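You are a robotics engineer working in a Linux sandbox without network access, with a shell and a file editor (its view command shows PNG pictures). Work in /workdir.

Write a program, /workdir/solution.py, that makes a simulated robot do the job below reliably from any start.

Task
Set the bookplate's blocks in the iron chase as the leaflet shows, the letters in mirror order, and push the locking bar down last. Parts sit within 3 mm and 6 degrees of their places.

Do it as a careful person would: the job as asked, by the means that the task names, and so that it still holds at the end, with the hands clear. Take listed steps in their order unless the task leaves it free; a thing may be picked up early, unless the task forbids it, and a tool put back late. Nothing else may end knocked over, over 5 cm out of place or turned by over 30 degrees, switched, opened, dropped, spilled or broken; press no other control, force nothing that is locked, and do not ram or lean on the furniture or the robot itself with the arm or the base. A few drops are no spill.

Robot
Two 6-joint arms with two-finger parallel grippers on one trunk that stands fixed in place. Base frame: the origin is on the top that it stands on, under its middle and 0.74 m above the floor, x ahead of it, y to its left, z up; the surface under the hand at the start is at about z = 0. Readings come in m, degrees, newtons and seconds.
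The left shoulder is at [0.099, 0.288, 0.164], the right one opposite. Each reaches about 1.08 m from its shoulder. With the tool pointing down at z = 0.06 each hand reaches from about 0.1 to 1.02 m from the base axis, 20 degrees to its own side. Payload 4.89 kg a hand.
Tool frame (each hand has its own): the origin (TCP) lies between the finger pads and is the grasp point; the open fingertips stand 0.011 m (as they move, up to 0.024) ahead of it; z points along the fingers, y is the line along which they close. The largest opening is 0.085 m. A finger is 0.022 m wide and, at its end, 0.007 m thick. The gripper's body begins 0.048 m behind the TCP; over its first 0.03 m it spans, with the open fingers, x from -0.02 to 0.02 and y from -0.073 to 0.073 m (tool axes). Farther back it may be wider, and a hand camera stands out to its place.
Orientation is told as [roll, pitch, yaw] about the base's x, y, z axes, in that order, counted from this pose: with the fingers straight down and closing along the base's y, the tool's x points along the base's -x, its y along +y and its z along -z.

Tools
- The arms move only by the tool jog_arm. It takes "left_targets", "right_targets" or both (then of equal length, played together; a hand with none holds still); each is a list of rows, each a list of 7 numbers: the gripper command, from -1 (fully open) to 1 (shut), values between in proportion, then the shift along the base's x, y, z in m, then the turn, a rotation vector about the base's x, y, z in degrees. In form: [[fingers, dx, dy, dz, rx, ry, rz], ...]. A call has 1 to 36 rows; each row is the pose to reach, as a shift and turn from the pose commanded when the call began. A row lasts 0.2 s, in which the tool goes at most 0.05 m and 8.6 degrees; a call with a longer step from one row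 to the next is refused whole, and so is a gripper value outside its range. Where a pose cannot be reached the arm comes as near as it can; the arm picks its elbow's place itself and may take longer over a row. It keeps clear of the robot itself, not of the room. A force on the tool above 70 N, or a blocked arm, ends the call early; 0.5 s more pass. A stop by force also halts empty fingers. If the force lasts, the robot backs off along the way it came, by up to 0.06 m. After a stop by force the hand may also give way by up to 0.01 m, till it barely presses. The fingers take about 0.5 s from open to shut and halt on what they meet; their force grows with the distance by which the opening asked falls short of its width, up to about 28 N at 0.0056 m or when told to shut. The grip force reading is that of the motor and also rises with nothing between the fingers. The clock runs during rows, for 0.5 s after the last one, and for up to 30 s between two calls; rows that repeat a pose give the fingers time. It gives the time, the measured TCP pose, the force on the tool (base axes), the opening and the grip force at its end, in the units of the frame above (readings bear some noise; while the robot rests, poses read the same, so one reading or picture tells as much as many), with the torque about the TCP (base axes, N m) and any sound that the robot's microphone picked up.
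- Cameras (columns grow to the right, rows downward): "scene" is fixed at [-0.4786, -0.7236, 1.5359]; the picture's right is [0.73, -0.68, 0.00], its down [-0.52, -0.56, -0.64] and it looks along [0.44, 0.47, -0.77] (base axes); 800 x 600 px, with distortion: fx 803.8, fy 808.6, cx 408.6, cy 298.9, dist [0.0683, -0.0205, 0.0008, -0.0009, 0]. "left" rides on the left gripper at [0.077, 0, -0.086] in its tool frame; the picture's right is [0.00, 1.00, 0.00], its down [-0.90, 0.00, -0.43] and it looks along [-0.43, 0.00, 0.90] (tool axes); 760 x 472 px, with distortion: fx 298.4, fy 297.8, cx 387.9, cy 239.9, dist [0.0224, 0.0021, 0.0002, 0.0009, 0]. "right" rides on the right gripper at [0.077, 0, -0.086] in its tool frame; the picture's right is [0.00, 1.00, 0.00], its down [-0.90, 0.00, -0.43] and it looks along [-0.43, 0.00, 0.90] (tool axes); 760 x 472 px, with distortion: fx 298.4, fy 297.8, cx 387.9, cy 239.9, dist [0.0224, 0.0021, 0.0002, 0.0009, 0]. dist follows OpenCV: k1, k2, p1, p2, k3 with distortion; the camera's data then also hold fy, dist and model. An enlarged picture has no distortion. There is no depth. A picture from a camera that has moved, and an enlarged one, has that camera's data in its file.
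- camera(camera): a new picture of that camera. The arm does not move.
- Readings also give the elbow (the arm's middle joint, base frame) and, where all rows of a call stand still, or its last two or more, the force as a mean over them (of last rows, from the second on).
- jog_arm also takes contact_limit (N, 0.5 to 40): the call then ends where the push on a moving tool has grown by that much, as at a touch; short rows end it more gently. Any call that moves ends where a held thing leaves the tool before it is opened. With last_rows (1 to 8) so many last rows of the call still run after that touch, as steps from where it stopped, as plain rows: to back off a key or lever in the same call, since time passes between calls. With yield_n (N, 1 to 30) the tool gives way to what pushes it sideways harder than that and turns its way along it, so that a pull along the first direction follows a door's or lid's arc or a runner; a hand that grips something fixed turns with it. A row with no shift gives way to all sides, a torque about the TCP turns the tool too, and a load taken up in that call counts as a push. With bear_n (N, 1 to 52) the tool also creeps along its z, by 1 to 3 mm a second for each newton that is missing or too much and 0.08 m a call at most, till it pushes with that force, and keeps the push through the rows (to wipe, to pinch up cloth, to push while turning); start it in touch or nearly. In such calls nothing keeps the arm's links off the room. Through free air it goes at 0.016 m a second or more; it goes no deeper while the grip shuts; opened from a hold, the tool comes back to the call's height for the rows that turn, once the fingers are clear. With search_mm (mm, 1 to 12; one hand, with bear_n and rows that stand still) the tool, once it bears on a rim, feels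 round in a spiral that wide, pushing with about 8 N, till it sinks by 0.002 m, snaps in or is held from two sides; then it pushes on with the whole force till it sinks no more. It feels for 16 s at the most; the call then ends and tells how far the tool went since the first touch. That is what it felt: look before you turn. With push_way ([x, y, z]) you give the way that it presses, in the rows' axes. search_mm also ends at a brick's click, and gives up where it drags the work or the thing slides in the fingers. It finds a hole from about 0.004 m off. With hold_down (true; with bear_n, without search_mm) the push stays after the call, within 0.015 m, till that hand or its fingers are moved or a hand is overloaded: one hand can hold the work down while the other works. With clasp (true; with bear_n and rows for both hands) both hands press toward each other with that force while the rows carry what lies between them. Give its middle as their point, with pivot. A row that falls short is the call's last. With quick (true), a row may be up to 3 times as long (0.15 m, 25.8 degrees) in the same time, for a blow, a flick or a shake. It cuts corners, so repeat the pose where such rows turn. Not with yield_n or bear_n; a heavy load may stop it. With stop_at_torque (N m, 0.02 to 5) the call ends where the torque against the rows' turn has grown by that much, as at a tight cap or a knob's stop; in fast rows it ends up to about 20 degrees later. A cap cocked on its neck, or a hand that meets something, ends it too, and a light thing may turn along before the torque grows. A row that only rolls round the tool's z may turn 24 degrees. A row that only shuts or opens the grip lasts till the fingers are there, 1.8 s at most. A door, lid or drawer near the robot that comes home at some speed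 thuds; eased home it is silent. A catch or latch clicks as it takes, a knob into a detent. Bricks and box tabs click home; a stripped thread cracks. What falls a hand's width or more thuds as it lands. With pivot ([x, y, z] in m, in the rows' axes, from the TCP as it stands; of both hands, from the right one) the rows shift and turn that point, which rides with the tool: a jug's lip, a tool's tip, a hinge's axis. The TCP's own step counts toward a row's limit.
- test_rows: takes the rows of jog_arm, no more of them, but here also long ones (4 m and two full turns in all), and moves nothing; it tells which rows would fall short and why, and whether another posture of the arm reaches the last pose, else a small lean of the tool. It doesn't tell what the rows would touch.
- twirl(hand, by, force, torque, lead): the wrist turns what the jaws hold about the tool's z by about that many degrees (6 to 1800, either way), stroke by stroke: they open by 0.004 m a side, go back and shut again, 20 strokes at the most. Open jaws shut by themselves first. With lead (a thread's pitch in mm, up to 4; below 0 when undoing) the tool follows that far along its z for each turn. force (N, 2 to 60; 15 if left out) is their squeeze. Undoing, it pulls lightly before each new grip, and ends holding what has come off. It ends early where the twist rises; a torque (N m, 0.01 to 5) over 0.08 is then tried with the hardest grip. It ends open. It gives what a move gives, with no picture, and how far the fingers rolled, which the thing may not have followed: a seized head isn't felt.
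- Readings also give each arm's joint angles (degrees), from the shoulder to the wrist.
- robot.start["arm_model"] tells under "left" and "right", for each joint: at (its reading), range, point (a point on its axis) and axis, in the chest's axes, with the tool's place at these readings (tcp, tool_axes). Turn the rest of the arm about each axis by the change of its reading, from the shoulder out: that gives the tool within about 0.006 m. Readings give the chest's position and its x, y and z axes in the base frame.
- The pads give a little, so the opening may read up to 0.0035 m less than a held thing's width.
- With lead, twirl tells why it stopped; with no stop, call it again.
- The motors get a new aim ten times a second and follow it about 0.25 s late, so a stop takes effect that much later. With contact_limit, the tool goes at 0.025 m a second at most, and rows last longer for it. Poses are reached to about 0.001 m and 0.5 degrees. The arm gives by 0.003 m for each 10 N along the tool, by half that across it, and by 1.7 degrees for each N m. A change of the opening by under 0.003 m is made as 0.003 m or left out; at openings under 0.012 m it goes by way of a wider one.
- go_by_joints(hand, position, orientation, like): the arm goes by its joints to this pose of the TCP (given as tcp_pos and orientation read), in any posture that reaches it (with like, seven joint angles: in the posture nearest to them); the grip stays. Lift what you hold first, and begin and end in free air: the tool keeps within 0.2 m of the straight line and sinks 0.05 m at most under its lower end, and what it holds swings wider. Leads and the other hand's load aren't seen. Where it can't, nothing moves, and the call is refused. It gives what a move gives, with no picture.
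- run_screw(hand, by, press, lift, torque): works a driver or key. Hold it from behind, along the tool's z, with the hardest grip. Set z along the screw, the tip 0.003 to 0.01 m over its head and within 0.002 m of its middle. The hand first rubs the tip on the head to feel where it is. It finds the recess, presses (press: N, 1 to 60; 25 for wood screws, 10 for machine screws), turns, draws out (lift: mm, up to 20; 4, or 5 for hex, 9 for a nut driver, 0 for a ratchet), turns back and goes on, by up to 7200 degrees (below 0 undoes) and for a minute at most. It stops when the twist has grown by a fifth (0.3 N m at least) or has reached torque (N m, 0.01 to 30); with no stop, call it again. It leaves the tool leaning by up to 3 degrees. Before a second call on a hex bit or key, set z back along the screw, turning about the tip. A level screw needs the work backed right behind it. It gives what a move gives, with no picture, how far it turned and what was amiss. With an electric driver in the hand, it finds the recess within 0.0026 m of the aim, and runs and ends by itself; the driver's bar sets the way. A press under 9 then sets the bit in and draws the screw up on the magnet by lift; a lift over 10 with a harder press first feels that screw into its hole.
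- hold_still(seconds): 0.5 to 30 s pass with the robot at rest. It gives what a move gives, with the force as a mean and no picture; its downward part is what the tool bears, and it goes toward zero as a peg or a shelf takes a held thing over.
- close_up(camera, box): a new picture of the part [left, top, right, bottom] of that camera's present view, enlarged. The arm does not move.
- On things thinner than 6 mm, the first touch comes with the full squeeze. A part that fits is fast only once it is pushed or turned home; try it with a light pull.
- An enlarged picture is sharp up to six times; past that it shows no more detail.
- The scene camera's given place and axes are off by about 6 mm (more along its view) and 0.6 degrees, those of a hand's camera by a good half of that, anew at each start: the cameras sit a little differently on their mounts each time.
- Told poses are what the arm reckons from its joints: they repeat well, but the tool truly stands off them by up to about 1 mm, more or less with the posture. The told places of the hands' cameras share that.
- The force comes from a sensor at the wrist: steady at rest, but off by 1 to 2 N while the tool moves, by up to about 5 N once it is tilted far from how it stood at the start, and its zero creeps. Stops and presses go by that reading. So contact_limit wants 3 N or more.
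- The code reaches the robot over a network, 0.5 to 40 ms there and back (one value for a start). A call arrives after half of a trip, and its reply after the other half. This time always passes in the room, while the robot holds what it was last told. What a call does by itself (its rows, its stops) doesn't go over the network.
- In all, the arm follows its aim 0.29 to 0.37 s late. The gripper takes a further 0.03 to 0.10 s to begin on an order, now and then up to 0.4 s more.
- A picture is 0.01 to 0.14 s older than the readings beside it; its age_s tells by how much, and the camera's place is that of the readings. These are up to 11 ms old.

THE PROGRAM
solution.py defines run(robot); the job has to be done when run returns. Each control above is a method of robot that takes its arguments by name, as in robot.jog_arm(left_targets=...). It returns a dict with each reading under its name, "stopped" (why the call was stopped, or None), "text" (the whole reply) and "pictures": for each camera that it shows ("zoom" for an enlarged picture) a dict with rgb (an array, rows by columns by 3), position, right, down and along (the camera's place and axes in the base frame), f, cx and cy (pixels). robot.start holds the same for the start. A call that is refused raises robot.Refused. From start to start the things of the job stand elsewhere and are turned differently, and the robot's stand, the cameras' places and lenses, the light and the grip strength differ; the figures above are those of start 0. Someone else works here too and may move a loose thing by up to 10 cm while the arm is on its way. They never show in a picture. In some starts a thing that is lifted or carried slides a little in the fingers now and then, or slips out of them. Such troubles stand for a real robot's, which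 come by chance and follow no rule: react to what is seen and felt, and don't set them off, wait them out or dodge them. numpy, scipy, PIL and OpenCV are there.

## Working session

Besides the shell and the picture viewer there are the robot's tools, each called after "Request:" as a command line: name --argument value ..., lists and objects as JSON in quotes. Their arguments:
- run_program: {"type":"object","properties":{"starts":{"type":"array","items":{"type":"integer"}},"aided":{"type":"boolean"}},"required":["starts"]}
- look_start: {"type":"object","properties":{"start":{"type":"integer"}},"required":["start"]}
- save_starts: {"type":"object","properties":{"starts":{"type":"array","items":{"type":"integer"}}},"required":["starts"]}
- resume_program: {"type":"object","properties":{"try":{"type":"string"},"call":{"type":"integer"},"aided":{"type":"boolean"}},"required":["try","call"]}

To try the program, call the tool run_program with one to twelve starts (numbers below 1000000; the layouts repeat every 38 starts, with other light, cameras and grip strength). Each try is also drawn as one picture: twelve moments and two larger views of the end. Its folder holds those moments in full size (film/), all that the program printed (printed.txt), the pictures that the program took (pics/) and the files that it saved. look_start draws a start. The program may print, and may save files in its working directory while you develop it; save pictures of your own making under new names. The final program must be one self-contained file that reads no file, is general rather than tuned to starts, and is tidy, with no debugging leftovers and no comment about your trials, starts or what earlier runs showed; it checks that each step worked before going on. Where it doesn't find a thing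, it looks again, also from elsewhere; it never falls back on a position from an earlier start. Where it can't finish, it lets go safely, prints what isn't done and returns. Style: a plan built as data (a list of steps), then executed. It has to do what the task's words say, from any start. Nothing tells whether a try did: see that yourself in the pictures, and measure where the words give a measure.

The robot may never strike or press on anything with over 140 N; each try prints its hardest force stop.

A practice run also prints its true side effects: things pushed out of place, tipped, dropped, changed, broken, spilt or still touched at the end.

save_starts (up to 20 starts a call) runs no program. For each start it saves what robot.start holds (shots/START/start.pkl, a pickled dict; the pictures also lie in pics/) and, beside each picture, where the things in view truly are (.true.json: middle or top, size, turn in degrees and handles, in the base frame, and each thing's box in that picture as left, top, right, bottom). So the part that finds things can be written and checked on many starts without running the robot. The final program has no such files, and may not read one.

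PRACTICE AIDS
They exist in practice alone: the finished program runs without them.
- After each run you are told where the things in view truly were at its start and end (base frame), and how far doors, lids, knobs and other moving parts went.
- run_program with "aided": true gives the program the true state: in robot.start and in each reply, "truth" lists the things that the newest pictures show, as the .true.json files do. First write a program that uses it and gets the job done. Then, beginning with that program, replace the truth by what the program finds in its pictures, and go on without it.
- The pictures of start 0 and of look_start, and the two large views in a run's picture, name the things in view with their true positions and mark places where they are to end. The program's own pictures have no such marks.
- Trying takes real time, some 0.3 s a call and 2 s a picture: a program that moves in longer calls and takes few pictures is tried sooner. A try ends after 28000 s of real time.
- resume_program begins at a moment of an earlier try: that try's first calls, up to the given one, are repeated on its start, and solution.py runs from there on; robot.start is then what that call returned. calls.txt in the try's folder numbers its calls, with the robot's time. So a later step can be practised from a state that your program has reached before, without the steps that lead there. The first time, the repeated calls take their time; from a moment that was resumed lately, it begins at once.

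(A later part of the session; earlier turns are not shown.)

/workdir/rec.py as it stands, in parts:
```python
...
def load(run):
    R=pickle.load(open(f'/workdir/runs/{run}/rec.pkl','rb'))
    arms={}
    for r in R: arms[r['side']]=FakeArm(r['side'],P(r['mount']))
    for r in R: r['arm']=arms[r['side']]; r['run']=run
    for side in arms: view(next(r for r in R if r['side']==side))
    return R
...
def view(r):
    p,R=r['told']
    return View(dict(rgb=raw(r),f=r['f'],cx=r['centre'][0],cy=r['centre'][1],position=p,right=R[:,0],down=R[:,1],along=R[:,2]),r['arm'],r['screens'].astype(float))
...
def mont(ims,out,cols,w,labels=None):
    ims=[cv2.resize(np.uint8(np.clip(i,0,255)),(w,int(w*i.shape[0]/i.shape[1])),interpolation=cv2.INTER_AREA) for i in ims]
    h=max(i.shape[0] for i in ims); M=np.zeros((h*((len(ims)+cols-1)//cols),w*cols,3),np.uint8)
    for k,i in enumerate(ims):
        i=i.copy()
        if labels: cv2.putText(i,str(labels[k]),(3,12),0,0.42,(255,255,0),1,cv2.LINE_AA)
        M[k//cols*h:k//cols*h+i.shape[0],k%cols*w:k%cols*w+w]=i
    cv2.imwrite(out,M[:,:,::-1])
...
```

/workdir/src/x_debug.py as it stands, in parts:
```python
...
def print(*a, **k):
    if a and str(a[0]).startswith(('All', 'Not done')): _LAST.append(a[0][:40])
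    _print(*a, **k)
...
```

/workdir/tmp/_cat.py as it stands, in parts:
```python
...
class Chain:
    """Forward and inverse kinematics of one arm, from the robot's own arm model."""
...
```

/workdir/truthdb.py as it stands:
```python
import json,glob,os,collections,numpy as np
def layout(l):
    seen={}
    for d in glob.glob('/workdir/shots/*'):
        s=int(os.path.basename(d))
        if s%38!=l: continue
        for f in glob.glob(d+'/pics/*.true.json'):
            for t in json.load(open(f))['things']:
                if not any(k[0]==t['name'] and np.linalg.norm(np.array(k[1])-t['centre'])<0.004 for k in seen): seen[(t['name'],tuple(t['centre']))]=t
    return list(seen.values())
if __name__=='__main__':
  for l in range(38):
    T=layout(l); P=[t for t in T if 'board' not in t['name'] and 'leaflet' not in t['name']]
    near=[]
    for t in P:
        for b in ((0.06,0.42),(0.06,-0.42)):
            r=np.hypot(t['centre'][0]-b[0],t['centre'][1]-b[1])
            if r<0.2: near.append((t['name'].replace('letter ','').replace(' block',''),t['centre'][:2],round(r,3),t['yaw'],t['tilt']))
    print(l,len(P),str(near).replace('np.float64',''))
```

```bash
cd /workdir; cat src/f_find.py
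```

```text
# ----------------------------------------------------------------------------------------------
# Recognising parts
# ----------------------------------------------------------------------------------------------

def tones(rgb):
    """Brightness, two hues, and how much like wood and like felt each pixel looks."""
    red, green, blue = np.moveaxis(cv2.GaussianBlur(rgb, (0, 0), 1.0), 2, 0)
    light = red + green + blue + 30
    warm, yellow = (red - blue) / light, (green - blue) / light
    wood = ramp(warm * (1 + 2 * ramp(light, 550, 750)), 0.07, 0.14)
    return light, warm, yellow, wood, ramp(yellow - 0.55 * warm, 0.02, 0.05)


def colour_evidence(rgb):
    """How well each pixel fits PALE, BROWN, BLACK and RED, from -1 to 1."""
    light, warm, yellow, wood, felt = tones(rgb)
    ruddy = ramp(0.46 * warm - yellow, 0.05, 0.08)
    brown = ramp(0.46 * warm - yellow, -0.005, 0.015)
    return np.dstack([wood * (2 - 1.2 * brown - 0.8 * ruddy) - 1,
                      wood * (0.9 + 1.1 * brown - 2 * ruddy) - 1,
                      (1 + ramp(light, 300, 200)) * (1 - np.maximum(wood, felt)) - 1,
                      2 * wood * ruddy - 1]).astype(np.float32)


@dataclass(eq=False)
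class Part:
    """A block at a place. score is the area (mm²) of the pictures that it explains."""
    block: Block
    pose: Pose
    score: float = 0.0
    fit: float = 0.0    # the share of its edges that was found
    likeness: float = 0.0  # how well its colours agree, up to 1
    flat: bool = False
    snags: int = 0      # how often no grip was found for it

    @property
    def corners(self):
        return self.pose(self.block.corners)

    @property
    def upright(self):
        return self.pose.tilt < 40

    @property
    def up(self):
        """Which of its own directions points up."""
        k = np.abs(self.pose.R[2]).argmax()
        return np.eye(3)[k] * np.sign(self.pose.R[2, k])

    def same_reading(self, other):
        """Whether both tell the same block, turned the same way."""
        turns = [0, 180] if self.block.two_way else [0]
        return self.block is other.block and any(
            (self.pose @ Pose(R=turn(Z, t))).degrees_to(other.pose) < 25 for t in turns)


class Patch:
    """The colour evidence of a view round a point, at a chosen pitch."""

    def __init__(self, view, centre, reach, pitch, known=()):
        zoom = 1 / (pitch * view.scale(centre))
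        self.eye, self.area, half = view.pose.p, (pitch / MM) ** 2, round(reach / pitch)
        warp = np.c_[np.eye(2) * zoom, half - view.project(centre) * zoom]
        lens = np.array([[view.f, 0, view.centre[0]], [0, view.f, view.centre[1]], [0, 0, 1]])
        inverse = view.pose.inv()
        self.matrix = np.r_[warp, [Z]] @ lens @ np.c_[inverse.R, inverse.p]
        smooth = cv2.blur(view.evidence, (2 * int(0.5 / zoom) + 1,) * 2)
        grid = np.stack(np.meshgrid(*[np.linspace(0, 2 * half, 24)] * 2), -1)
        rays = np.dstack([((grid - warp[:, 2]) / zoom - view.centre) / view.f, np.ones((24, 24))])
        seen = view.sees(view.pose(rays * inverse(centre)[2]))
        self.seen = cv2.resize(np.float32(seen), (2 * half + 1,) * 2) > 0.6
        self.evidence = cv2.warpAffine(smooth, warp, self.seen.shape) * self.seen[..., None]
        for part in known:
            if view.frames(part.pose.p, -300):
                taken = self.painted(part.block, part.pose) > 0
                self.evidence[taken] = np.minimum(self.evidence[taken], 0)

    def project(self, points, pose=Pose()):
        at = points @ (self.matrix[:, :3] @ pose.R).T + self.matrix @ np.r_[pose.p, 1]
        return at[..., :2] / at[..., 2:]

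    def painted(self, block, pose):
        canvas = np.zeros(self.evidence.shape[:2], np.uint8)
        block.paint(canvas, lambda points: self.project(points, pose), pose.inv()(self.eye))
        return canvas

    def score(self, block, pose):
        canvas = self.painted(block, pose)
        return self.area * sum(self.evidence[:, :, c - 1][canvas == c].sum() for c in block.colours)

    def likeness(self, block, pose):
        painted = self.painted(block, pose) > 0
        return self.score(block, pose) / self.area / max(1, 0.3 * painted.sum(), painted[self.seen].sum())

    def scores(self, block, poses, shifts):
        """A table of scores for several poses, each moved by several shifts in whole pixels."""
        margin = np.abs(shifts).max()
        canvases = np.array([self.painted(block, pose)[margin:-margin, margin:-margin] for pose in poses])
        total = 0
        for c in block.colours:
            windows = np.lib.stride_tricks.sliding_window_view(self.evidence[:, :, c - 1], canvases.shape[1:])
            used = np.any(canvases == c, axis=0)
            windows = windows[shifts[:, 1] + margin, shifts[:, 0] + margin][:, used]
            total = total + np.float32(canvases[:, used] == c) @ windows.T
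        return self.area * total


def restings(block):
    """The ways a block may lie: its axes, the height of its middle, and its period in yaw."""
    ups = [Z, X, Y] + ([] if block.two_way else [-X, -Y]) + ([-Z] if block.crests else [])
    for up in ups:
        height = block.top if up[2] < 0 else np.abs(up) @ block.half
        if height < 2.9 * block.half[up == 0].min() and not (block.name == "strip" and up[1]):
            axes = turn(X, 90 - 90 * up[2]) if up[2] else turn(np.cross(up, Z), 90)
            yield axes, height, 180 if not block.crests or block.two_way and up[2] else 360
    if block.rims:
        for axis in [X, Y] + ([] if block.two_way else [-X, -Y]):
            yield turn(axis, min(20, 0.55 / block.radius)), block.half[2], 360


def guesses(block, views, spot, play, known):
    """The best placements of a block near a spot, from a coarse search."""
    pitch = min(2.2 * MM, block.radius / 19)
    middle = np.array([spot[0], spot[1], 0.014])
    patches = [Patch(view, middle, 1.1 * block.radius + 1.3 * play + 8 * MM, pitch, known)
               for view in views]
    steps = np.arange(-play, play + 1e-6, pitch)
    offsets = np.array([(x, y, z) for x in steps for y in steps for z in (0, 4 * MM, 8 * MM)])
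    rings = [[Pose([spot[0], spot[1], height], turn(Z, yaw) @ axes)
              for yaw in np.linspace(0, period, round(period * block.radius / 0.32), endpoint=False)]
             for axes, height, period in restings(block)]
    table = np.mean([patch.scores(block, sum(rings, []), np.int32(np.round(
        patch.project(middle + offsets) - patch.project(middle)))) for patch in patches], axis=0)
    found = []
    for ring, rows in zip(rings, np.split(table, np.cumsum([len(ring) for ring in rings]))):
        best = rows.max(axis=1)
        for k in np.flatnonzero((best >= np.roll(best, 1)) & (best >= np.roll(best, -1))):
            found.append((Part(block, ring[k].shifted(offsets[rows[k].argmax()]), best[k]), patches))
    return found


def climb(part, patches):
    """Shifts and tilts a part about its top for as long as its score grows."""
    def score(pose):
        return np.mean([patch.score(part.block, pose) for patch in patches])

    pose, best = part.pose, score(part.pose)
    for shift in (1.5 * MM, 0.8 * MM):
        for _ in range(4):
            before = best
            for axis in np.r_[np.eye(3), -np.eye(3)]:
                top = Z * (pose(part.block.corners)[:, 2].max() - pose.p[2])
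                spin = turn(axis, math.degrees(shift / part.block.radius) * (1 if axis[2] else 2))
                for moved in (pose.shifted(axis * shift), Pose(pose.p + top - spin @ top, spin @ pose.R)):
                    value = score(moved)
                    if value > best:
                        pose, best = moved, value
            if best == before:
                break
    return Part(part.block, pose, best)


def fitted(block, pose, views, known=(), leeway=FREE):
    """Fits a block to the edges, and scores it finely."""
    pose, fit = fit_pose(block, pose, views, np.array([1.5, 1, 0.7, 0.5, 0.4]) * MM, leeway)
    patches = [Patch(view, pose.p, 1.1 * block.radius, block.radius / 100, known) for view in views]
    score = np.mean([patch.score(block, pose) for patch in patches])
    likeness = np.mean([patch.likeness(block, pose) for patch in patches])
    sunk = max(0.0, -pose(block.corners)[:, 2].min() - 2 * MM)
    return Part(block, pose, score * (1 + 0.25 * fit) * (1 - 20 * sunk), fit, likeness)


def levelled(part, grounds):
    """The nearest pose in which the part lies flat, at one of the heights of the ground."""
    axis = np.abs(part.pose.R[2]).argmax()
    up, half = part.pose.R[:, axis] * np.sign(part.pose.R[2, axis]), part.block.half[axis]
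    top = part.pose.p + up * half
    ground = min(grounds, key=lambda height: abs(top[2] - 2 * half - height))
    return Pose([*top[:2], ground + half], turning(up, Z) @ part.pose.R)


def sharpen(part, views, known, grounds):
    """The part fitted to the edges: flat, unless a tilt explains the pictures clearly better."""
    free = fitted(part.block, part.pose, views, known)
    pose = levelled(free, grounds)
    vertical = np.abs(pose.R[2]) > 0.5
    leeway = np.r_[np.where(vertical, 0.3 * MM, 10 * MM), np.where(vertical, 10, 0.01)]
    flat = fitted(part.block, pose, views, known, leeway)
    flat.flat = True
    return flat if flat.score > free.score * (0.88 if part.block.colour == BROWN else 0.95) else free


def distinct(parts, count):
    """The best few of (part, ...) entries, without repeats of one reading."""
    kept = []
    for entry in sorted(parts, key=lambda entry: -entry[0].score):
        if len(kept) < count and not any(entry[0].same_reading(other[0]) for other in kept):
            kept.append(entry)
    return kept


def recognise(views, spot, blocks, play, known, grounds):
    """The readings of what lies near a spot, the best first."""
    found = [g for block in blocks for g in guesses(block, views, spot, play, known)]
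    found = (distinct([g for g in found if g[0].upright], 8)
             + distinct([g for g in found if not g[0].upright], 5))
    climbed = distinct([(climb(*guess),) for guess in found], 6)
    return sorted((sharpen(part, views, known, grounds) for part, in climbed), key=lambda part: -part.score)


def read_face(block, place, views, play):
    """A block where its face shows best round a place; of spots that are as good, at the nearest."""
    face = block.face
    top = place.shifted(Z * (block.half[2] - face.half[2]))
    steps = np.arange(-play, play + 1)
    offsets = np.array(list(itertools.product(steps, steps, (0, 5, 10) if block.rims else (0,))))
    spins = np.arange(-4, 5) * min(3.0, 0.08 / face.radius)
    poses = [top @ Pose(R=turn(Z, spin)) for spin in spins]
    table = 0
    for view in views:
        patch = Patch(view, top.p, 1.1 * face.radius + (1.5 * play + 6) * MM, face.radius / 50)
        shifts = np.int32(np.round(patch.project(top(offsets * MM)) - patch.project(top.p)))
        area = patch.area * np.count_nonzero(patch.painted(face, top))
        table = table + patch.scores(face, poses, shifts) / area / len(views)
    penalty = 0.015 * np.linalg.norm(offsets, axis=1) + 0.005 * np.abs(spins)[:, None]
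    k, at = np.unravel_index((table - penalty).argmax(), table.shape)
    return Part(block, place @ Pose(offsets[at] * MM, turn(Z, spins[k])), likeness=table[k, at])
```

```bash
cd /workdir; cat > t_blob.py <<'EOF'
import sys
from rec import *
ims=[];labs=[]
for run in sys.argv[1:]:
    R=load(run)
    sv=[r for r in R if 'survey' in r['stack']]
    last=sv[-4:]
    print(run,[(r['n'],r['side']) for r in sv])
    for r in last: ims.append(view(r).rgb); labs.append((run,r['n']))
mont(ims,'tmp/m.png',4,400,labs)
EOF
python3 t_blob.py 019_start45 019_start47 019_start51
```

```text
019_start45 [(12, 'left'), (15, 'left'), (22, 'right'), (25, 'right'), (423, 'left'), (426, 'left'), (433, 'right'), (436, 'right')]
019_start47 [(12, 'left'), (15, 'left'), (22, 'right'), (25, 'right'), (174, 'right'), (177, 'right'), (184, 'left'), (187, 'left')]
019_start51 [(12, 'left'), (15, 'left'), (22, 'right'), (25, 'right'), (241, 'right'), (244, 'right'), (251, 'left'), (254, 'left')]
```

View /workdir/tmp/m.png

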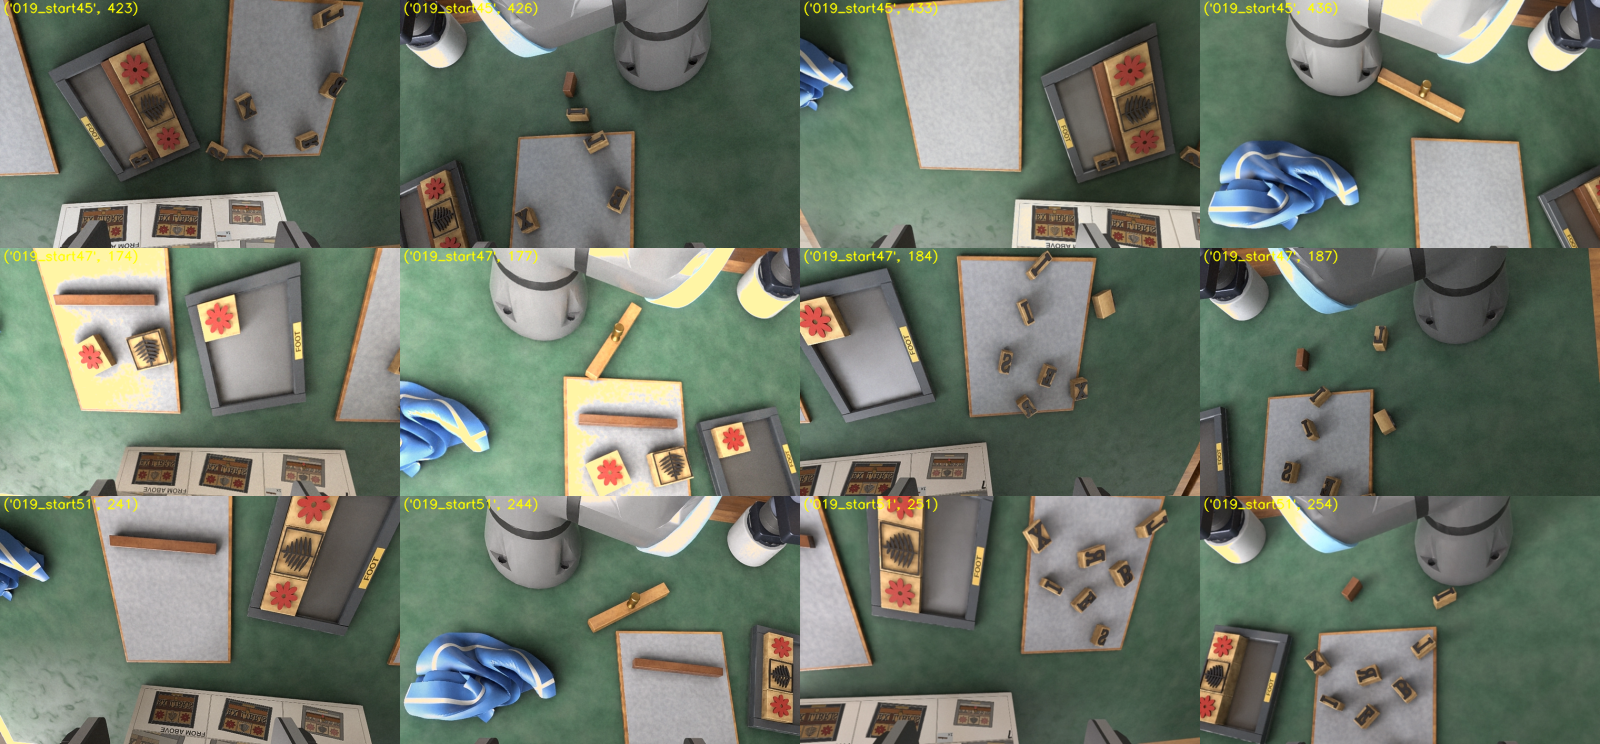

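```bash
cd /workdir; tail -22 runs/019_start45/calls.txt | cut -c1-220; ls runs/019_start45; cat t_mock.py | head -80; W=200 ./lg 019_start47 0 143 | grep -v "bump\|chase \["
```

```text
439 673.1 s close_up
440 673.2 s test_rows
441 674.9 s jog_arm
442 674.9 s close_up
443 675.9 s test_rows
444 679.1 s jog_arm
445 679.1 s close_up
446 679.2 s test_rows
447 682.1 s jog_arm
448 682.2 s close_up
449 687.0 s jog_arm
450 688.3 s jog_arm
451 689.6 s jog_arm
452 690.9 s jog_arm
453 692.2 s jog_arm
454 693.5 s jog_arm
455 694.8 s jog_arm
456 696.1 s jog_arm
457 697.4 s jog_arm
458 698.7 s jog_arm
459 700.0 s jog_arm
460 701.3 s jog_arm
calls.txt
film
film.png
pics
printed.txt
rec.pkl
solution.py
"""Offline planning test: perfect kinematics, truth for vision."""
import sys,time,traceback,io,contextlib
from dev import *
from truthdb import layout
S=load_src('a_base','b_arm','d_fit','e_shapes','f_find','g_room','h_bench','i_plan','j_grips','k_handle','l_job')
from scipy.spatial.transform import Rotation
Z=S.Z; LOG=[]
S.debug=lambda *a: LOG.append(' '.join(map(str,a))); S.keep=lambda *a: None
class Robot:
    class Refused(Exception): pass
    def __init__(s,start):
        s.start=start; s.st=dict(start); s.n=0; s.t=0; s.c=None
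    def jog_arm(s,contact_limit=None,bear_n=None,**k):
        s.n+=1
        for side in('left','right'):
            if side+'_targets' in k:
                rows=k[side+'_targets']; a=s.c.arms[side=='right']; q=a.q; last=a.pose; s.t+=0.2*len(rows)+0.5
                assert len(rows)<=36
                for r in rows:
                    p=S.Pose(a.pose.p+r[1:4],Rotation.from_rotvec(r[4:],degrees=True).as_matrix()@a.pose.R)
                    assert np.linalg.norm(p.p-last.p)<0.0501 and p.degrees_to(last)<8.61; last=p
                    q2=a.chain.solve(p,q); q=q if q2 is None else q2
                s.st[side+'_tcp_pos']=p.p; s.st[side+'_orientation']=Rotation.from_matrix(p.R@S.TOOL_DOWN.T).as_euler('xyz',degrees=True)
                j=np.zeros(7); j[S.Chain.JOINTS]=np.degrees(q); s.st[side+'_joint angles']=j
                s.st[side+'_finger_gap']=max(s.width if r[0]>0.99 else 0,0.0425*(1-r[0]))
        return dict(s.st,stopped='force on the tool changed' if s.touch and contact_limit else None)
    touch=False
    width=0
    def test_rows(s,**k): s.n+=1; return dict(text='ok')
    def close_up(s,camera,box):
        c=s.c.arms[camera=='right'].pose@S.CAMERA; s.n+=1
        return dict(pictures=dict(zoom=dict(rgb=np.random.randint(0,255,(472,760,3)),f=600,cx=380,cy=236,position=c.p,right=c.R[:,0],down=c.R[:,1],along=c.R[:,2])))
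def quiet(f,*a):
    n=len(LOG)
    try: f(*a)
    except S.Trouble: pass
    del LOG[n:]
class C(S.Compositor):
    vision=False
    def inspect(s,spot,radius,fam):
        s.view_pair(s.use(s.arms_for(spot)[0]),np.r_[spot[:2],0.016],0.1,0,17)
        p=s.last; p.score=1; p.flat=True; s.loose.append(p); return p
    def put_down(s,t): super().put_down(t); s.last=s.loose[-1]
    def pick(s,arm,part,grip,legs): s.robot.width=grip.width; super().pick(arm,part,grip,legs)
    def confirm(s,*a): s.vision and quiet(super().confirm,*a)
    def check_hold(s): s.vision and quiet(super().check_hold)
    def measure_chase(s,v): s.vision and quiet(super().measure_chase,v); return s.chase,1
    def reading(s,step,v):
        s.vision and quiet(super().reading,step,v)
        return None, step in s.ins or step.block not in s.have
    def push_strip(s,arm,step): super().push_strip(arm,step); s.ins.append(step)
    def insert(s,step): super().insert(step); s.ins.append(step)
    def press_bar(s,step):
        s.robot.touch=True
        try: return super().press_bar(step)
        finally: s.robot.touch=False
    def take_bearings(s):
        if s.surveys: raise RuntimeError('survey')
        s.surveys=1; s.proofread(s.use(s.arms[0]),0)
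    def bump(s,step,way,back,beyond=6): s.hold.arm.move(s.hold.arm.pose.shifted(-s.chase.R@way*(s.offset(step)@way)*0.001))
    def advance(s,step):
        try: super().advance(step)
        except S.Trouble: print('  ',' > '.join(f.name for f in traceback.extract_tb(sys.exc_info()[2])),[(a.side,a.pose.p.round(3).tolist(),np.degrees(a.q).round().tolist()) for a in s.arms if a not in s.parked]); raise
def world(c,l,rng):
    T=layout(l)
    for t in T:
        p=np.array(t['centre']); k=kind(t['name'])
        if 'chase' in t['name']: c.chase=S.Pose([*p[:2],0],S.turn(Z,t['yaw']))
        elif 'board' in t['name']:
            h=S.BOARDS[1 if p[1]>0 else -1]; c.boards.append(S.Solid.spanning(S.Pose([*p[:2],0],S.turn(Z,t['yaw']+90)),(-h[0],h[0]),(-h[1],h[1]),(-0.02,0.008)))
        elif 'leaflet' in t['name']:
            R=S.turn(Z,t['yaw']+90); c.leaflet=S.Solid.spanning(S.Pose(np.r_[p[:2],0]-R[:,0]*0.108,R)@S.Pose(R=S.turn(S.Y,-63)),(0,0.3),(-0.215,0.215),(-0.2,0))
    for t in T:
        p=np.array(t['centre']); k=kind(t['name'])
        if not k: continue
        b=S.BLOCKS[k]; R=S.turn(Z,t['yaw'])
        if t['tilt']>60: R=S.turn(Z,rng.uniform(0,360))@(S.turn(S.X,90) if k=='bar' else S.turn(S.Y,rng.choice([90,-90])))
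        elif t['tilt']>8 and c.boards:
            bd=min(c.boards,key=lambda bd:bd.distance(p)); loc=bd.pose.inv()(p); i=np.argmax(np.abs(loc[:2])-bd.half[:2]); out=bd.pose.R[:,i]*np.sign(loc[i])
            R=S.turning(Z,Z+out*np.tan(np.radians(t['tilt'])))@R
  25   40 survey chase 0.79 [345.  -62.5   0. ] -168 2 boards 1 cloths
  37   55 calibrated right [344.  -66.    0.3] -168.3 [95.2 89.3 87.1 93.9]
  55   92 calibrated left [342.3 -66.4  -0.5] -167.6 [96.9 96.9 93.9 95.4]
  73  110 seen B [267.6 301.8  10.4] yaw -165.4 tilt 90.0 flat 1 like 0.89 fit 0.55 score 1033 [('R', 90, 997)] 4
  79  117 seen R [432.  188.3  17.9] yaw 127.6 tilt 0.0 flat 1 like 0.82 fit 0.57 score 893 [('B', 0, 673)] 2
  85  125 seen X [401.8 282.5  18.6] yaw 103.3 tilt 0.0 flat 1 like 0.84 fit 0.52 score 1017 [('X', 0, 974)] 2
  91  134 seen L [119.4 288.6  10.4] yaw 83.8 tilt 0.0 flat 1 like 0.76 fit 0.71 score 717 [('I', 19, 537)] 2
  97  142 seen S [353.3 146.5  18. ] yaw 79.6 tilt 0.0 flat 1 like 0.77 fit 0.62 score 702 [('S', 0, 600)] 2
 103  150 seen E [377.1 219.4  18.2] yaw 72.7 tilt 0.0 flat 1 like 0.82 fit 0.64 score 842 [('B', 0, 597)] 2
 109  158 seen space [148.8 143.7   9.8] yaw 89.4 tilt 0.0 flat 1 like 0.66 fit 0.63 score 472 [('space', 90, 329)] 2
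 115  166 seen I [223.9 189.8  19. ] yaw 45.2 tilt 0.0 flat 1 like 0.79 fit 0.57 score 586 [('L', 0, 368)] 2
 121  174 seen I [281.4 175.6  17.8] yaw 116.4 tilt 0.0 flat 1 like 0.68 fit 0.46 score 412 [('L', 0, 201)] 2
 131  198 seen flower [ 450.3 -376.8   17.6] yaw 32.9 tilt 0.0 flat 1 like 0.74 fit 0.72 score 2665 [('flower', 0, 2222)] 2
 143  208 seen strip [ 270.7 -282.4   13.9] yaw 87.8 tilt 0.0 flat 1 like 0.78 fit 0.43 score 2304 [('bar', 85, -207)] 4
```

```bash
cd /workdir; W=190 ./lg 019_start46 0 2000 | grep -v "bump\|chase \[\|hover\|in hand" | sed -n '14,90p'
```

```text
 143  214 seen bar [ 169.9 -293.9    7.2] yaw 108.8 tilt 0.0 flat 1 like 0.94 fit 0.86 score 4266 [('bar', 90, 2562)] 2
 149  218 seen fern [ 353.9 -252.8   18.4] yaw 72.0 tilt 0.0 flat 1 like 0.67 fit 0.73 score 2827 [('fern', 180, 1321)] 2
 155  224 seen flower [ 359.9 -157.4   18.5] yaw 114.2 tilt 0.0 flat 1 like 0.89 fit 0.64 score 3141 [('flower', 0, 2698)] 2
 161  230 seen strip [ 279.7 -199.5   15.1] yaw 87.8 tilt 0.0 flat 1 like 0.79 fit 0.83 score 2739 [('strip', 2, -1409)] 2
 166  237 gripped flower gap 52.0 of 52.0 [0.  0.2 0. ]
 188  267   proof True flower [0. 0. 0. 0.] like 0.85
 194  279 gripped fern gap 52.0 of 52.0 [ 0.1  0.  -0.1]
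 217  314   proof True fern [0. 0. 0. 0.] like 0.56
 222  322 gripped flower gap 52.0 of 52.0 [-0.5  0.2  0. ]
 245  353   proof True flower [0. 0. 0. 0.] like 0.89
 251  365 gripped strip gap 14.1 of 14.0 [-0.1  0.3  0.3]
 264  387   levelled False [  0.4 -15.5   6.1] tilt 0.3 [-0.3  0.9 -0.4]
 274  413   pushed True [0.4 1.1 0.2] [-1.2  0.5 -0.1]
 282  420   proof True strip [0. 1. 0. 0.] like 0.78
 292  447 gripped E gap 33.9 of 34.0 [-0.5 -0.1  0.2]
 314  476   proof True E [0. 0. 0. 0.] like 0.36
 320  489 gripped X gap 33.9 of 34.0 [-0.6 -0.6  0.5]
 343  524   proof True X [0. 0. 0. 0.] like 0.60
 348  532 gripped space gap 33.9 of 34.0 [-0.7 -0.6  0.5]
 370  563   proof True space [-0.  1.  0.  0.] like 0.86
 372  563 restage shifts L left lean 45 [0. 0. 1.] left 0 askew True
 376  575 gripped L gap 17.6 of 26.8 [-1.4 -0.8 -0.2]
 379  578    reply: stopped in row 2 (left hand): the held thing left the tool; the commanded pose is now the measured one |  | {'left_tcp_pos': [0.1703, 0.3735, 0.0797], 'left_finger_gap': 
Trying again: stopped in row 2 (left hand): the held thing left the tool; the commanded pose is now the measured one
 396  606 survey chase 0.76 [347.5  25.    0. ] -81 2 boards 1 cloths
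 409  625 nothing at [  20.  -161.2   16. ]
 409  625 nothing at [ 33.8 -37.5  16. ]
 421  660 nothing at [ 18.8 156.2  16. ]
 427  670 seen I [156.  381.8  22. ] yaw -112.6 tilt 17.3 flat 0 like 0.61 fit 0.46 score 507 [('L', 22, 415)] 2
 428  670 restage rightings S left lean 30 [0. 0. 1.] left 0 askew False
 432  682 gripped S gap 33.9 of 34.0 [-1.4 -0.3  1.4]
 438  693 put down S [360. 280.  18.] True [-0.1 -0.   0.8]
 446  700 seen S [360.3 280.1  19.2] yaw 68.8 tilt 0.0 flat 1 like 0.80 fit 0.67 score 745 [('S', 0, 621)] 2
 462  729 survey chase 0.70 [345.  25.   0.] -81 2 boards 1 cloths
 462  729 nothing at [ 45. -10.  16.]
 472  754 seen I [155.3 380.4  19. ] yaw -112.1 tilt 18.2 flat 0 like 0.63 fit 0.31 score 455 [('S', 170, 375)] 2
 478  759 seen R [387.6 199.2  18.9] yaw 22.5 tilt 0.0 flat 1 like 0.84 fit 0.62 score 982 [('B', 0, 765)] 2
 484  765 seen I [227.5 293.2  19.2] yaw 37.7 tilt 0.0 flat 1 like 0.76 fit 0.58 score 563 [('L', 1, 362)] 2
 490  770 seen S [360.7 280.   18.7] yaw 68.8 tilt 0.0 flat 1 like 0.81 fit 0.62 score 745 [('S', 0, 635)] 2
 496  775 seen I [271.7 279.1  19. ] yaw 14.4 tilt 0.0 flat 1 like 0.76 fit 0.64 score 559 [('L', 1, 286)] 2
 502  780 seen B [454.1 333.3  16.2] yaw 123.1 tilt 19.6 flat 0 like 0.70 fit 0.52 score 739 [('E', 22, 607)] 2
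 518  805 survey chase 0.75 [345.   27.5   0. ] -81 2 boards 1 cloths
 528  827 seen R [387.5 199.5  18.5] yaw 22.5 tilt 0.0 flat 1 like 0.85 fit 0.68 score 1008 [('B', 0, 778)] 2
 534  834 seen L [155.7 381.1  29.9] yaw -111.5 tilt 17.5 flat 0 like 0.78 fit 0.70 score 841 [('I', 17, 425)] 2
 540  839 seen I [227.5 293.6  19.1] yaw 37.7 tilt 0.0 flat 1 like 0.77 fit 0.65 score 581 [('L', 2, 364)] 2
 546  844 seen S [360.7 280.3  18.7] yaw 68.9 tilt 0.0 flat 1 like 0.80 fit 0.66 score 750 [('S', 0, 643)] 2
 552  849 seen B [454.  333.3  16.9] yaw 123.1 tilt 19.6 flat 0 like 0.54 fit 0.54 score 573 [('E', 20, 464)] 2
 558  855 seen I [271.6 279.6  18.8] yaw 14.4 tilt 0.0 flat 1 like 0.79 fit 0.71 score 583 [('L', 1, 308)] 2
 563  875 restage shifts L right lean 28 [0. 0. 1.] left 0 askew False
 567  888 gripped L gap 17.6 of 17.6 [-2.2 -3.4  1.1]
 570  890    reply: stopped in row 4 (right hand): the held thing left the tool; the commanded pose is now the measured one |  | {'left_tcp_pos': [-0.2815, 0.7279, 0.4998], 'left_finger_gap'
Trying again: stopped in row 4 (right hand): the held thing left the tool; the commanded pose is now the measured one
 587  920 survey chase 0.75 [347.5  25.    0. ] -81 2 boards 1 cloths
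 600  938 nothing at [ 18.8 158.8  16. ]
 607  948 seen I [157.5 382.1  24. ] yaw -114.8 tilt 28.0 flat 0 like 0.54 fit 0.33 score 446 [('L', 28, 384)] 2
 623  976 survey chase 0.71 [345.  25.   0.] -81 2 boards 1 cloths
 623  976 nothing at [45.  -8.8 16. ]
 633  999 seen I [154.1 380.5  19.8] yaw -112.5 tilt 29.3 flat 0 like 0.58 fit 0.33 score 402 [('S', 171, 388)] 2
 639 1005 seen R [387.4 199.6  19. ] yaw 22.5 tilt 0.0 flat 1 like 0.82 fit 0.57 score 958 [('B', 0, 722)] 2
 645 1010 seen S [360.5 280.   19. ] yaw 68.9 tilt 0.0 flat 1 like 0.77 fit 0.63 score 713 [('S', 0, 597)] 2
 651 1015 seen I [227.4 293.5  18.6] yaw 37.7 tilt 0.0 flat 1 like 0.77 fit 0.68 score 587 [('L', 2, 377)] 2
 657 1019 seen I [271.4 279.6  18.4] yaw 14.3 tilt 0.0 flat 1 like 0.79 fit 0.73 score 587 [('L', 1, 300)] 2
 663 1024 seen B [454.1 333.5  16.7] yaw 123.0 tilt 19.7 flat 0 like 0.53 fit 0.58 score 577 [('E', 20, 471)] 2
 679 1049 survey chase 0.75 [345.   27.5   0. ] -81 2 boards 1 cloths
 689 1071 seen R [387.4 199.5  18.5] yaw 22.5 tilt 0.0 flat 1 like 0.85 fit 0.66 score 1008 [('B', 0, 774)] 2
 695 1078 seen I [157.3 380.3  22.3] yaw 66.9 tilt 31.5 flat 0 like 0.62 fit 0.37 score 459 [('S', 172, 395)] 2
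 701 1084 seen S [360.7 280.3  19. ] yaw 68.9 tilt 0.0 flat 1 like 0.79 fit 0.66 score 736 [('S', 0, 619)] 2
 707 1089 seen I [227.4 293.4  19. ] yaw 37.7 tilt 0.0 flat 1 like 0.75 fit 0.67 score 565 [('L', 0, 336)] 2
 713 1094 seen I [271.5 279.4  18.4] yaw 14.5 tilt 0.0 flat 1 like 0.79 fit 0.67 score 578 [('L', 1, 314)] 2
 719 1099 seen B [454.5 332.8  16. ] yaw 123.7 tilt 17.6 flat 0 like 0.48 fit 0.50 score 498 [('E', 21, 438)] 2
 735 1127 survey chase 0.75 [347.5  25.    0. ] -81 2 boards 1 cloths
 742 1141 nothing at [  20. -160.   16.]
 742 1141 nothing at [ 32.5 -36.3  16. ]
 753 1171 nothing at [ 18.8 158.8  16. ]
 753 1171 nothing at [390.  196.3  16. ]
 757 1179 seen S [360.7 279.6  18. ] yaw 68.8 tilt 0.0 flat 1 like 0.81 fit 0.70 score 758 [('S', 0, 638)] 1
 763 1186 seen I [157.3 381.   22.4] yaw -113.4 tilt 28.7 flat 0 like 0.60 fit 0.37 score 454 [('S', 169, 362)] 2
```

```bash
cd /workdir; W=190 ./lg 019_start46 0 140 | grep -v "bump\|chase \[\|hover\|in hand" | head -14;  cat > t_v.py <<'EOF'
import sys
from rec import *
run=sys.argv[1]; R=load(run); ns=sys.argv[3:]
sel=[]
for a in ns:
    lo,hi=(a.split('-')*2)[:2]
    sel+=[r for r in R if int(lo)<=r['n']<=int(hi)]
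cols=int(sys.argv[2])
mont([view(r).rgb for r in sel],'tmp/m.png',cols,1600//cols,[(r['n'],r['stack'][1:4][-1]) for r in sel])
EOF
python3 t_v.py 019_start46 4 372-375 424-427 531-534 563-567 604-607
```

```text
  25   41 survey chase 0.78 [345.   22.5   0. ] -81 2 boards 1 cloths
  37   56 calibrated right [345.7  25.8   0.3] -80.9 [97.6 97.  97.  96.5]
  55   93 calibrated left [346.1  25.8   0.4] -81.1 [97.  89.2 96.2 96.2]
  73  111 seen S [326.2 162.5   8. ] yaw -134.1 tilt 90.0 flat 1 like 0.87 fit 0.35 score 911 [('S', 90, 911)] 4
  79  118 seen X [422.2 262.5  18.6] yaw 123.3 tilt 0.0 flat 1 like 0.83 fit 0.58 score 1022 [('X', 0, 969)] 2
  85  125 seen R [387.4 199.4  18.9] yaw 22.5 tilt 0.0 flat 1 like 0.82 fit 0.64 score 966 [('B', 0, 728)] 2
  91  135 seen L [154.1 379.   10.8] yaw -127.8 tilt 0.0 flat 1 like 0.85 fit 0.67 score 843 [('I', 0, 528)] 2
  97  143 seen E [440.1 389.3  16.6] yaw -34.4 tilt 19.7 flat 0 like 0.82 fit 0.62 score 830 [('B', 19, 658)] 2
 103  151 seen I [227.5 293.5  18.7] yaw 37.7 tilt 0.0 flat 1 like 0.74 fit 0.70 score 565 [('L', 2, 344)] 2
 109  160 seen B [454.1 333.3  17.6] yaw 123.3 tilt 18.7 flat 0 like 0.54 fit 0.52 score 577 [('E', 20, 477)] 2
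 115  168 seen space [251.5 218.5  18. ] yaw 93.6 tilt 0.0 flat 1 like 0.59 fit 0.62 score 462 [('space', 90, 245)] 2
 121  175 seen I [271.3 279.6  18.8] yaw 14.3 tilt 0.0 flat 1 like 0.77 fit 0.62 score 559 [('L', 1, 295)] 2
 137  207 seen flower [ 428.7 -254.6   18.8] yaw 94.0 tilt 0.0 flat 1 like 0.86 fit 0.69 score 3038 [('flower', 0, 2608)] 4
```

View /workdir/tmp/m.png

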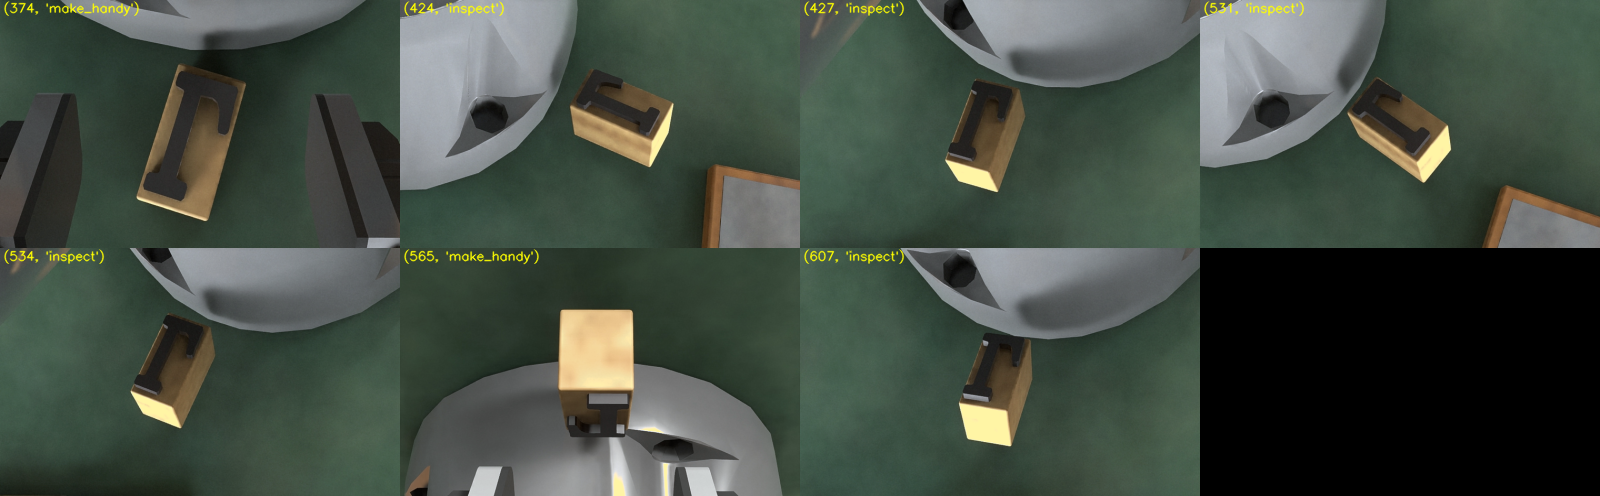

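```bash
cd /workdir; python3 - <<'EOF'
from rec import *
import pickle
st=pickle.load(open('shots/46/start.pkl','rb'))
c=Chain(st,'left'); print(c.base*1000, c.points*1000)
from truthdb import layout
import numpy as np
out=[]
for l in range(38):
    try: T=layout(l)
    except Exception as e: print(l,e); continue
    for t in T:
        if any(k in t['name'] for k in ('type','space','orn','bar','strip','flower','fern')) :
            p=np.array(t['centre']); d=min(np.linalg.norm((p-c.base*[1,s,1])[:2]) for s in (1,-1))
            out.append((d,l,t['name'],p*1000,round(t['tilt'])))
out.sort(key=lambda o:o[0])
for o in out[:14]: print('%.0f'%(o[0]*1000),*o[1:])
print(min(o[3][0] for o in out), max(o[3][0] for o in out), max(abs(o[3][1]) for o in out))
EOF
```

```text
  File "<stdin>", line 3, in <module>
FileNotFoundError: [Errno 2] No such file or directory: 'shots/46/start.pkl'
```

```bash
cd /workdir; W=170 ./lg 019_start46 763 2000 | grep -v "bump\|chase \[\|hover\|in hand\|seen [RSB]\|seen I \[2\|survey\|nothing at" | head -50; ls runs/019_start46/film
```

```text
 763 1186 seen I [157.3 381.   22.4] yaw -113.4 tilt 28.7 flat 0 like 0.60 fit 0.37 score 454 [('S', 169, 362)] 2
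Trying again: the L block is not to be found
 876 1341 seen I [156.6 381.   21.9] yaw -112.9 tilt 32.0 flat 0 like 0.61 fit 0.37 score 448 [('I', 173, 378)] 2
 914 1404 seen I [155.5 380.4  21.1] yaw -111.5 tilt 33.4 flat 0 like 0.59 fit 0.34 score 417 [('S', 171, 374)] 2
 976 1483 seen I [156.4 380.6  23.3] yaw -112.1 tilt 28.4 flat 0 like 0.63 fit 0.38 score 470 [('S', 167, 398)] 2
1056 1616 seen I [158.1 381.8  25.9] yaw -113.5 tilt 30.3 flat 0 like 0.63 fit 0.38 score 525 [('I', 179, 396)] 2
Trying again: the L block is not to be found
1125 1704 seen I [156.2 381.   22.8] yaw -112.1 tilt 28.0 flat 0 like 0.62 fit 0.37 score 461 [('I', 168, 388)] 2
1211 1845 seen I [157.7 381.7  25.6] yaw -113.3 tilt 30.0 flat 0 like 0.59 fit 0.43 score 505 [('S', 167, 380)] 2
1249 1910 seen I [155.2 380.4  22.5] yaw -112.1 tilt 30.4 flat 0 like 0.62 fit 0.37 score 443 [('S', 171, 402)] 2
1311 1994 seen I [156.3 380.7  22.7] yaw -112.1 tilt 28.2 flat 0 like 0.60 fit 0.37 score 444 [('L', 27, 381)] 2
Trying again: the L block is not to be found
1382 2107 seen I [157.4 381.1  22.1] yaw -113.3 tilt 29.1 flat 0 like 0.60 fit 0.38 score 456 [('S', 165, 374)] 2
1408 2159 seen I [155.2 380.3  22.4] yaw -112.0 tilt 31.3 flat 0 like 0.59 fit 0.34 score 417 [('S', 169, 375)] 2
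1470 2243 seen I [157.3 380.6  22.7] yaw -113.2 tilt 31.3 flat 0 like 0.63 fit 0.39 score 468 [('L', 33, 399)] 2
1547 2367 seen I [157.4 381.1  22.4] yaw -113.4 tilt 28.9 flat 0 like 0.60 fit 0.38 score 458 [('I', 176, 342)] 2
Trying again: the L block is not to be found
1654 2526 seen I [155.7 381.7  21.5] yaw -112.2 tilt 28.3 flat 0 like 0.60 fit 0.37 score 450 [('I', 170, 364)] 2
1692 2592 seen I [155.4 380.3  19.9] yaw -111.8 tilt 33.6 flat 0 like 0.58 fit 0.33 score 412 [('S', 171, 375)] 2
1754 2676 seen I [156.2 380.6  21.9] yaw -112.3 tilt 28.2 flat 0 like 0.62 fit 0.38 score 460 [('L', 33, 402)] 2
1822 2788 seen I [156.6 381.2  22.5] yaw -112.7 tilt 28.9 flat 0 like 0.60 fit 0.41 score 457 [('S', 164, 368)] 2
Trying again: the L block is not to be found
Stopped: the attempts to slide L are used up
Not done: slide L, slide I, slide B, slide R, slide I, drop S, fit bar, press bar
1844 2819 END cpu 430 wall 3287
..........................................................................................................................................................................
00_0s.png
01_76s.png
02_129s.png
03_267s.png
04_416s.png
05_718s.png
06_889s.png
07_1226s.png
08_1513s.png
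09_2066s.png
10_2416s.png
11_2819s.png
```

```bash
cd /workdir; ls shots | tr '\n' ' '; python3 - <<'EOF'
from rec import *
import pickle
st=pickle.load(open('shots/8/start.pkl','rb'))
c=Chain(st,'left'); print(c.base*1000, c.points*1000)
from truthdb import layout
import numpy as np
out=[]
for l in range(38):
    try: T=layout(l)
    except Exception as e: print(l,e); continue
    for t in T:
        if not any(k in t['name'] for k in ('chase','board','leaflet','duster','cloth')) :
            p=np.array(t['centre']); d=min(np.linalg.norm((p-c.base*[1,s,1])[:2]) for s in (1,-1))
            out.append((d,l,t['name'],p*1000,round(t['tilt'])))
out.sort(key=lambda o:o[0])
for o in out[:16]: print('%.0f'%(o[0]*1000),*o[1:])
print(min(o[3][0] for o in out), max(o[3][0] for o in out), max(abs(o[3][1]) for o in out))
EOF
```

```text
0 1 10 11 12 13 14 15 16 17 18 19 2 20 21 22 23 24 25 26 27 28 29 3 30 31 32 33 34 35 37 38 4 41 42 44 45 47 48 49 5 50 51 52 53 54 55 56 57 58 59 6 60 7 74 8 9 [ 59.9 420.1   0. ] [[ 59.9 420.1 164.1]
 [104.1 289.4 164.1]
 [ -3.8 391.2 583.4]
 [359.5 513.9 502.2]
 [400.2 393.6 502.2]
 [495.  425.5 402.2]]
103 17 letter l block [156. 384.  12.] 0
104 10 letter i block [152. 372.  12.] 0
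105 13 letter i block [161. 393.  12.] 0
120 11 letter i block [175. 386.  12.] 0
121 3 letter i block [140. 329.  12.] 0
122 26 letter i block [138. 327.  12.] 0
127 15 locking bar [  90. -297.   25.] 4
131 28 locking bar [ 115. -301.   25.] 4
133 25 locking bar [ 105. -295.   25.] 4
134 34 letter l block [186. 375.   9.] 90
138 9 locking bar [ 130. -301.   24.] 3
139 23 letter l block [161. 324.  20.] 0
140 36 letter i block [147. 310.  17.] 24
142 35 letter l block [161. 321.  12.] 0
142 32 letter i block [178. 342.  12.] 0
142 3 letter l block [200. 399.  12.] 0
76.0 478.0 425.0
```

```bash
cd /workdir; W=400 ./lg 019_start46 371 380 | cut -c1-330;  W=400 ./lg 019_start46 563 571 | cut -c1-330; python3 t_v.py 019_start46 2 424 427 565 607; ls runs/019_start46/pics | head -3; ls runs/019_start46/pics | wc -l
```

```text
 372  563 restage shifts L left lean 45 [0. 0. 1.] left 0 askew True
 374  570 hover L [ 0.7 -0.5  0.9] [ 0.1 -0.1  0.1] fit 0.87 like 0.86/0.85
 376  575 gripped L gap 17.6 of 26.8 [-1.4 -0.8 -0.2]
 379  578    reply: stopped in row 2 (left hand): the held thing left the tool; the commanded pose is now the measured one |  | {'left_tcp_pos': [0.1703, 0.3735, 0.0797], 'left_finger_gap': 0.0, 'right_tcp_pos': [-0.2818, -0.7269, 0.4997], 'right_finger_gap': 0.0851}
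Trying again: stopped in row 2 (left hand): the held thing left the tool; the commanded pose is now the measured one
 563  875 restage shifts L right lean 28 [0. 0. 1.] left 0 askew False
 565  883 hover L [-0.  -1.2 -0.5] [-1.2  0.3 -0.4] fit 0.55 like 0.83/0.78
 567  888 gripped L gap 17.6 of 17.6 [-2.2 -3.4  1.1]
 570  890    reply: stopped in row 4 (right hand): the held thing left the tool; the commanded pose is now the measured one |  | {'left_tcp_pos': [-0.2815, 0.7279, 0.4998], 'left_finger_gap': 0.0851, 'right_tcp_pos': [0.1847, 0.3695, 0.1135], 'right_finger_gap': 0.0}
Trying again: stopped in row 4 (right hand): the held thing left the tool; the commanded pose is now the measured one
000_left.json
000_left.png
000_right.json
976
```

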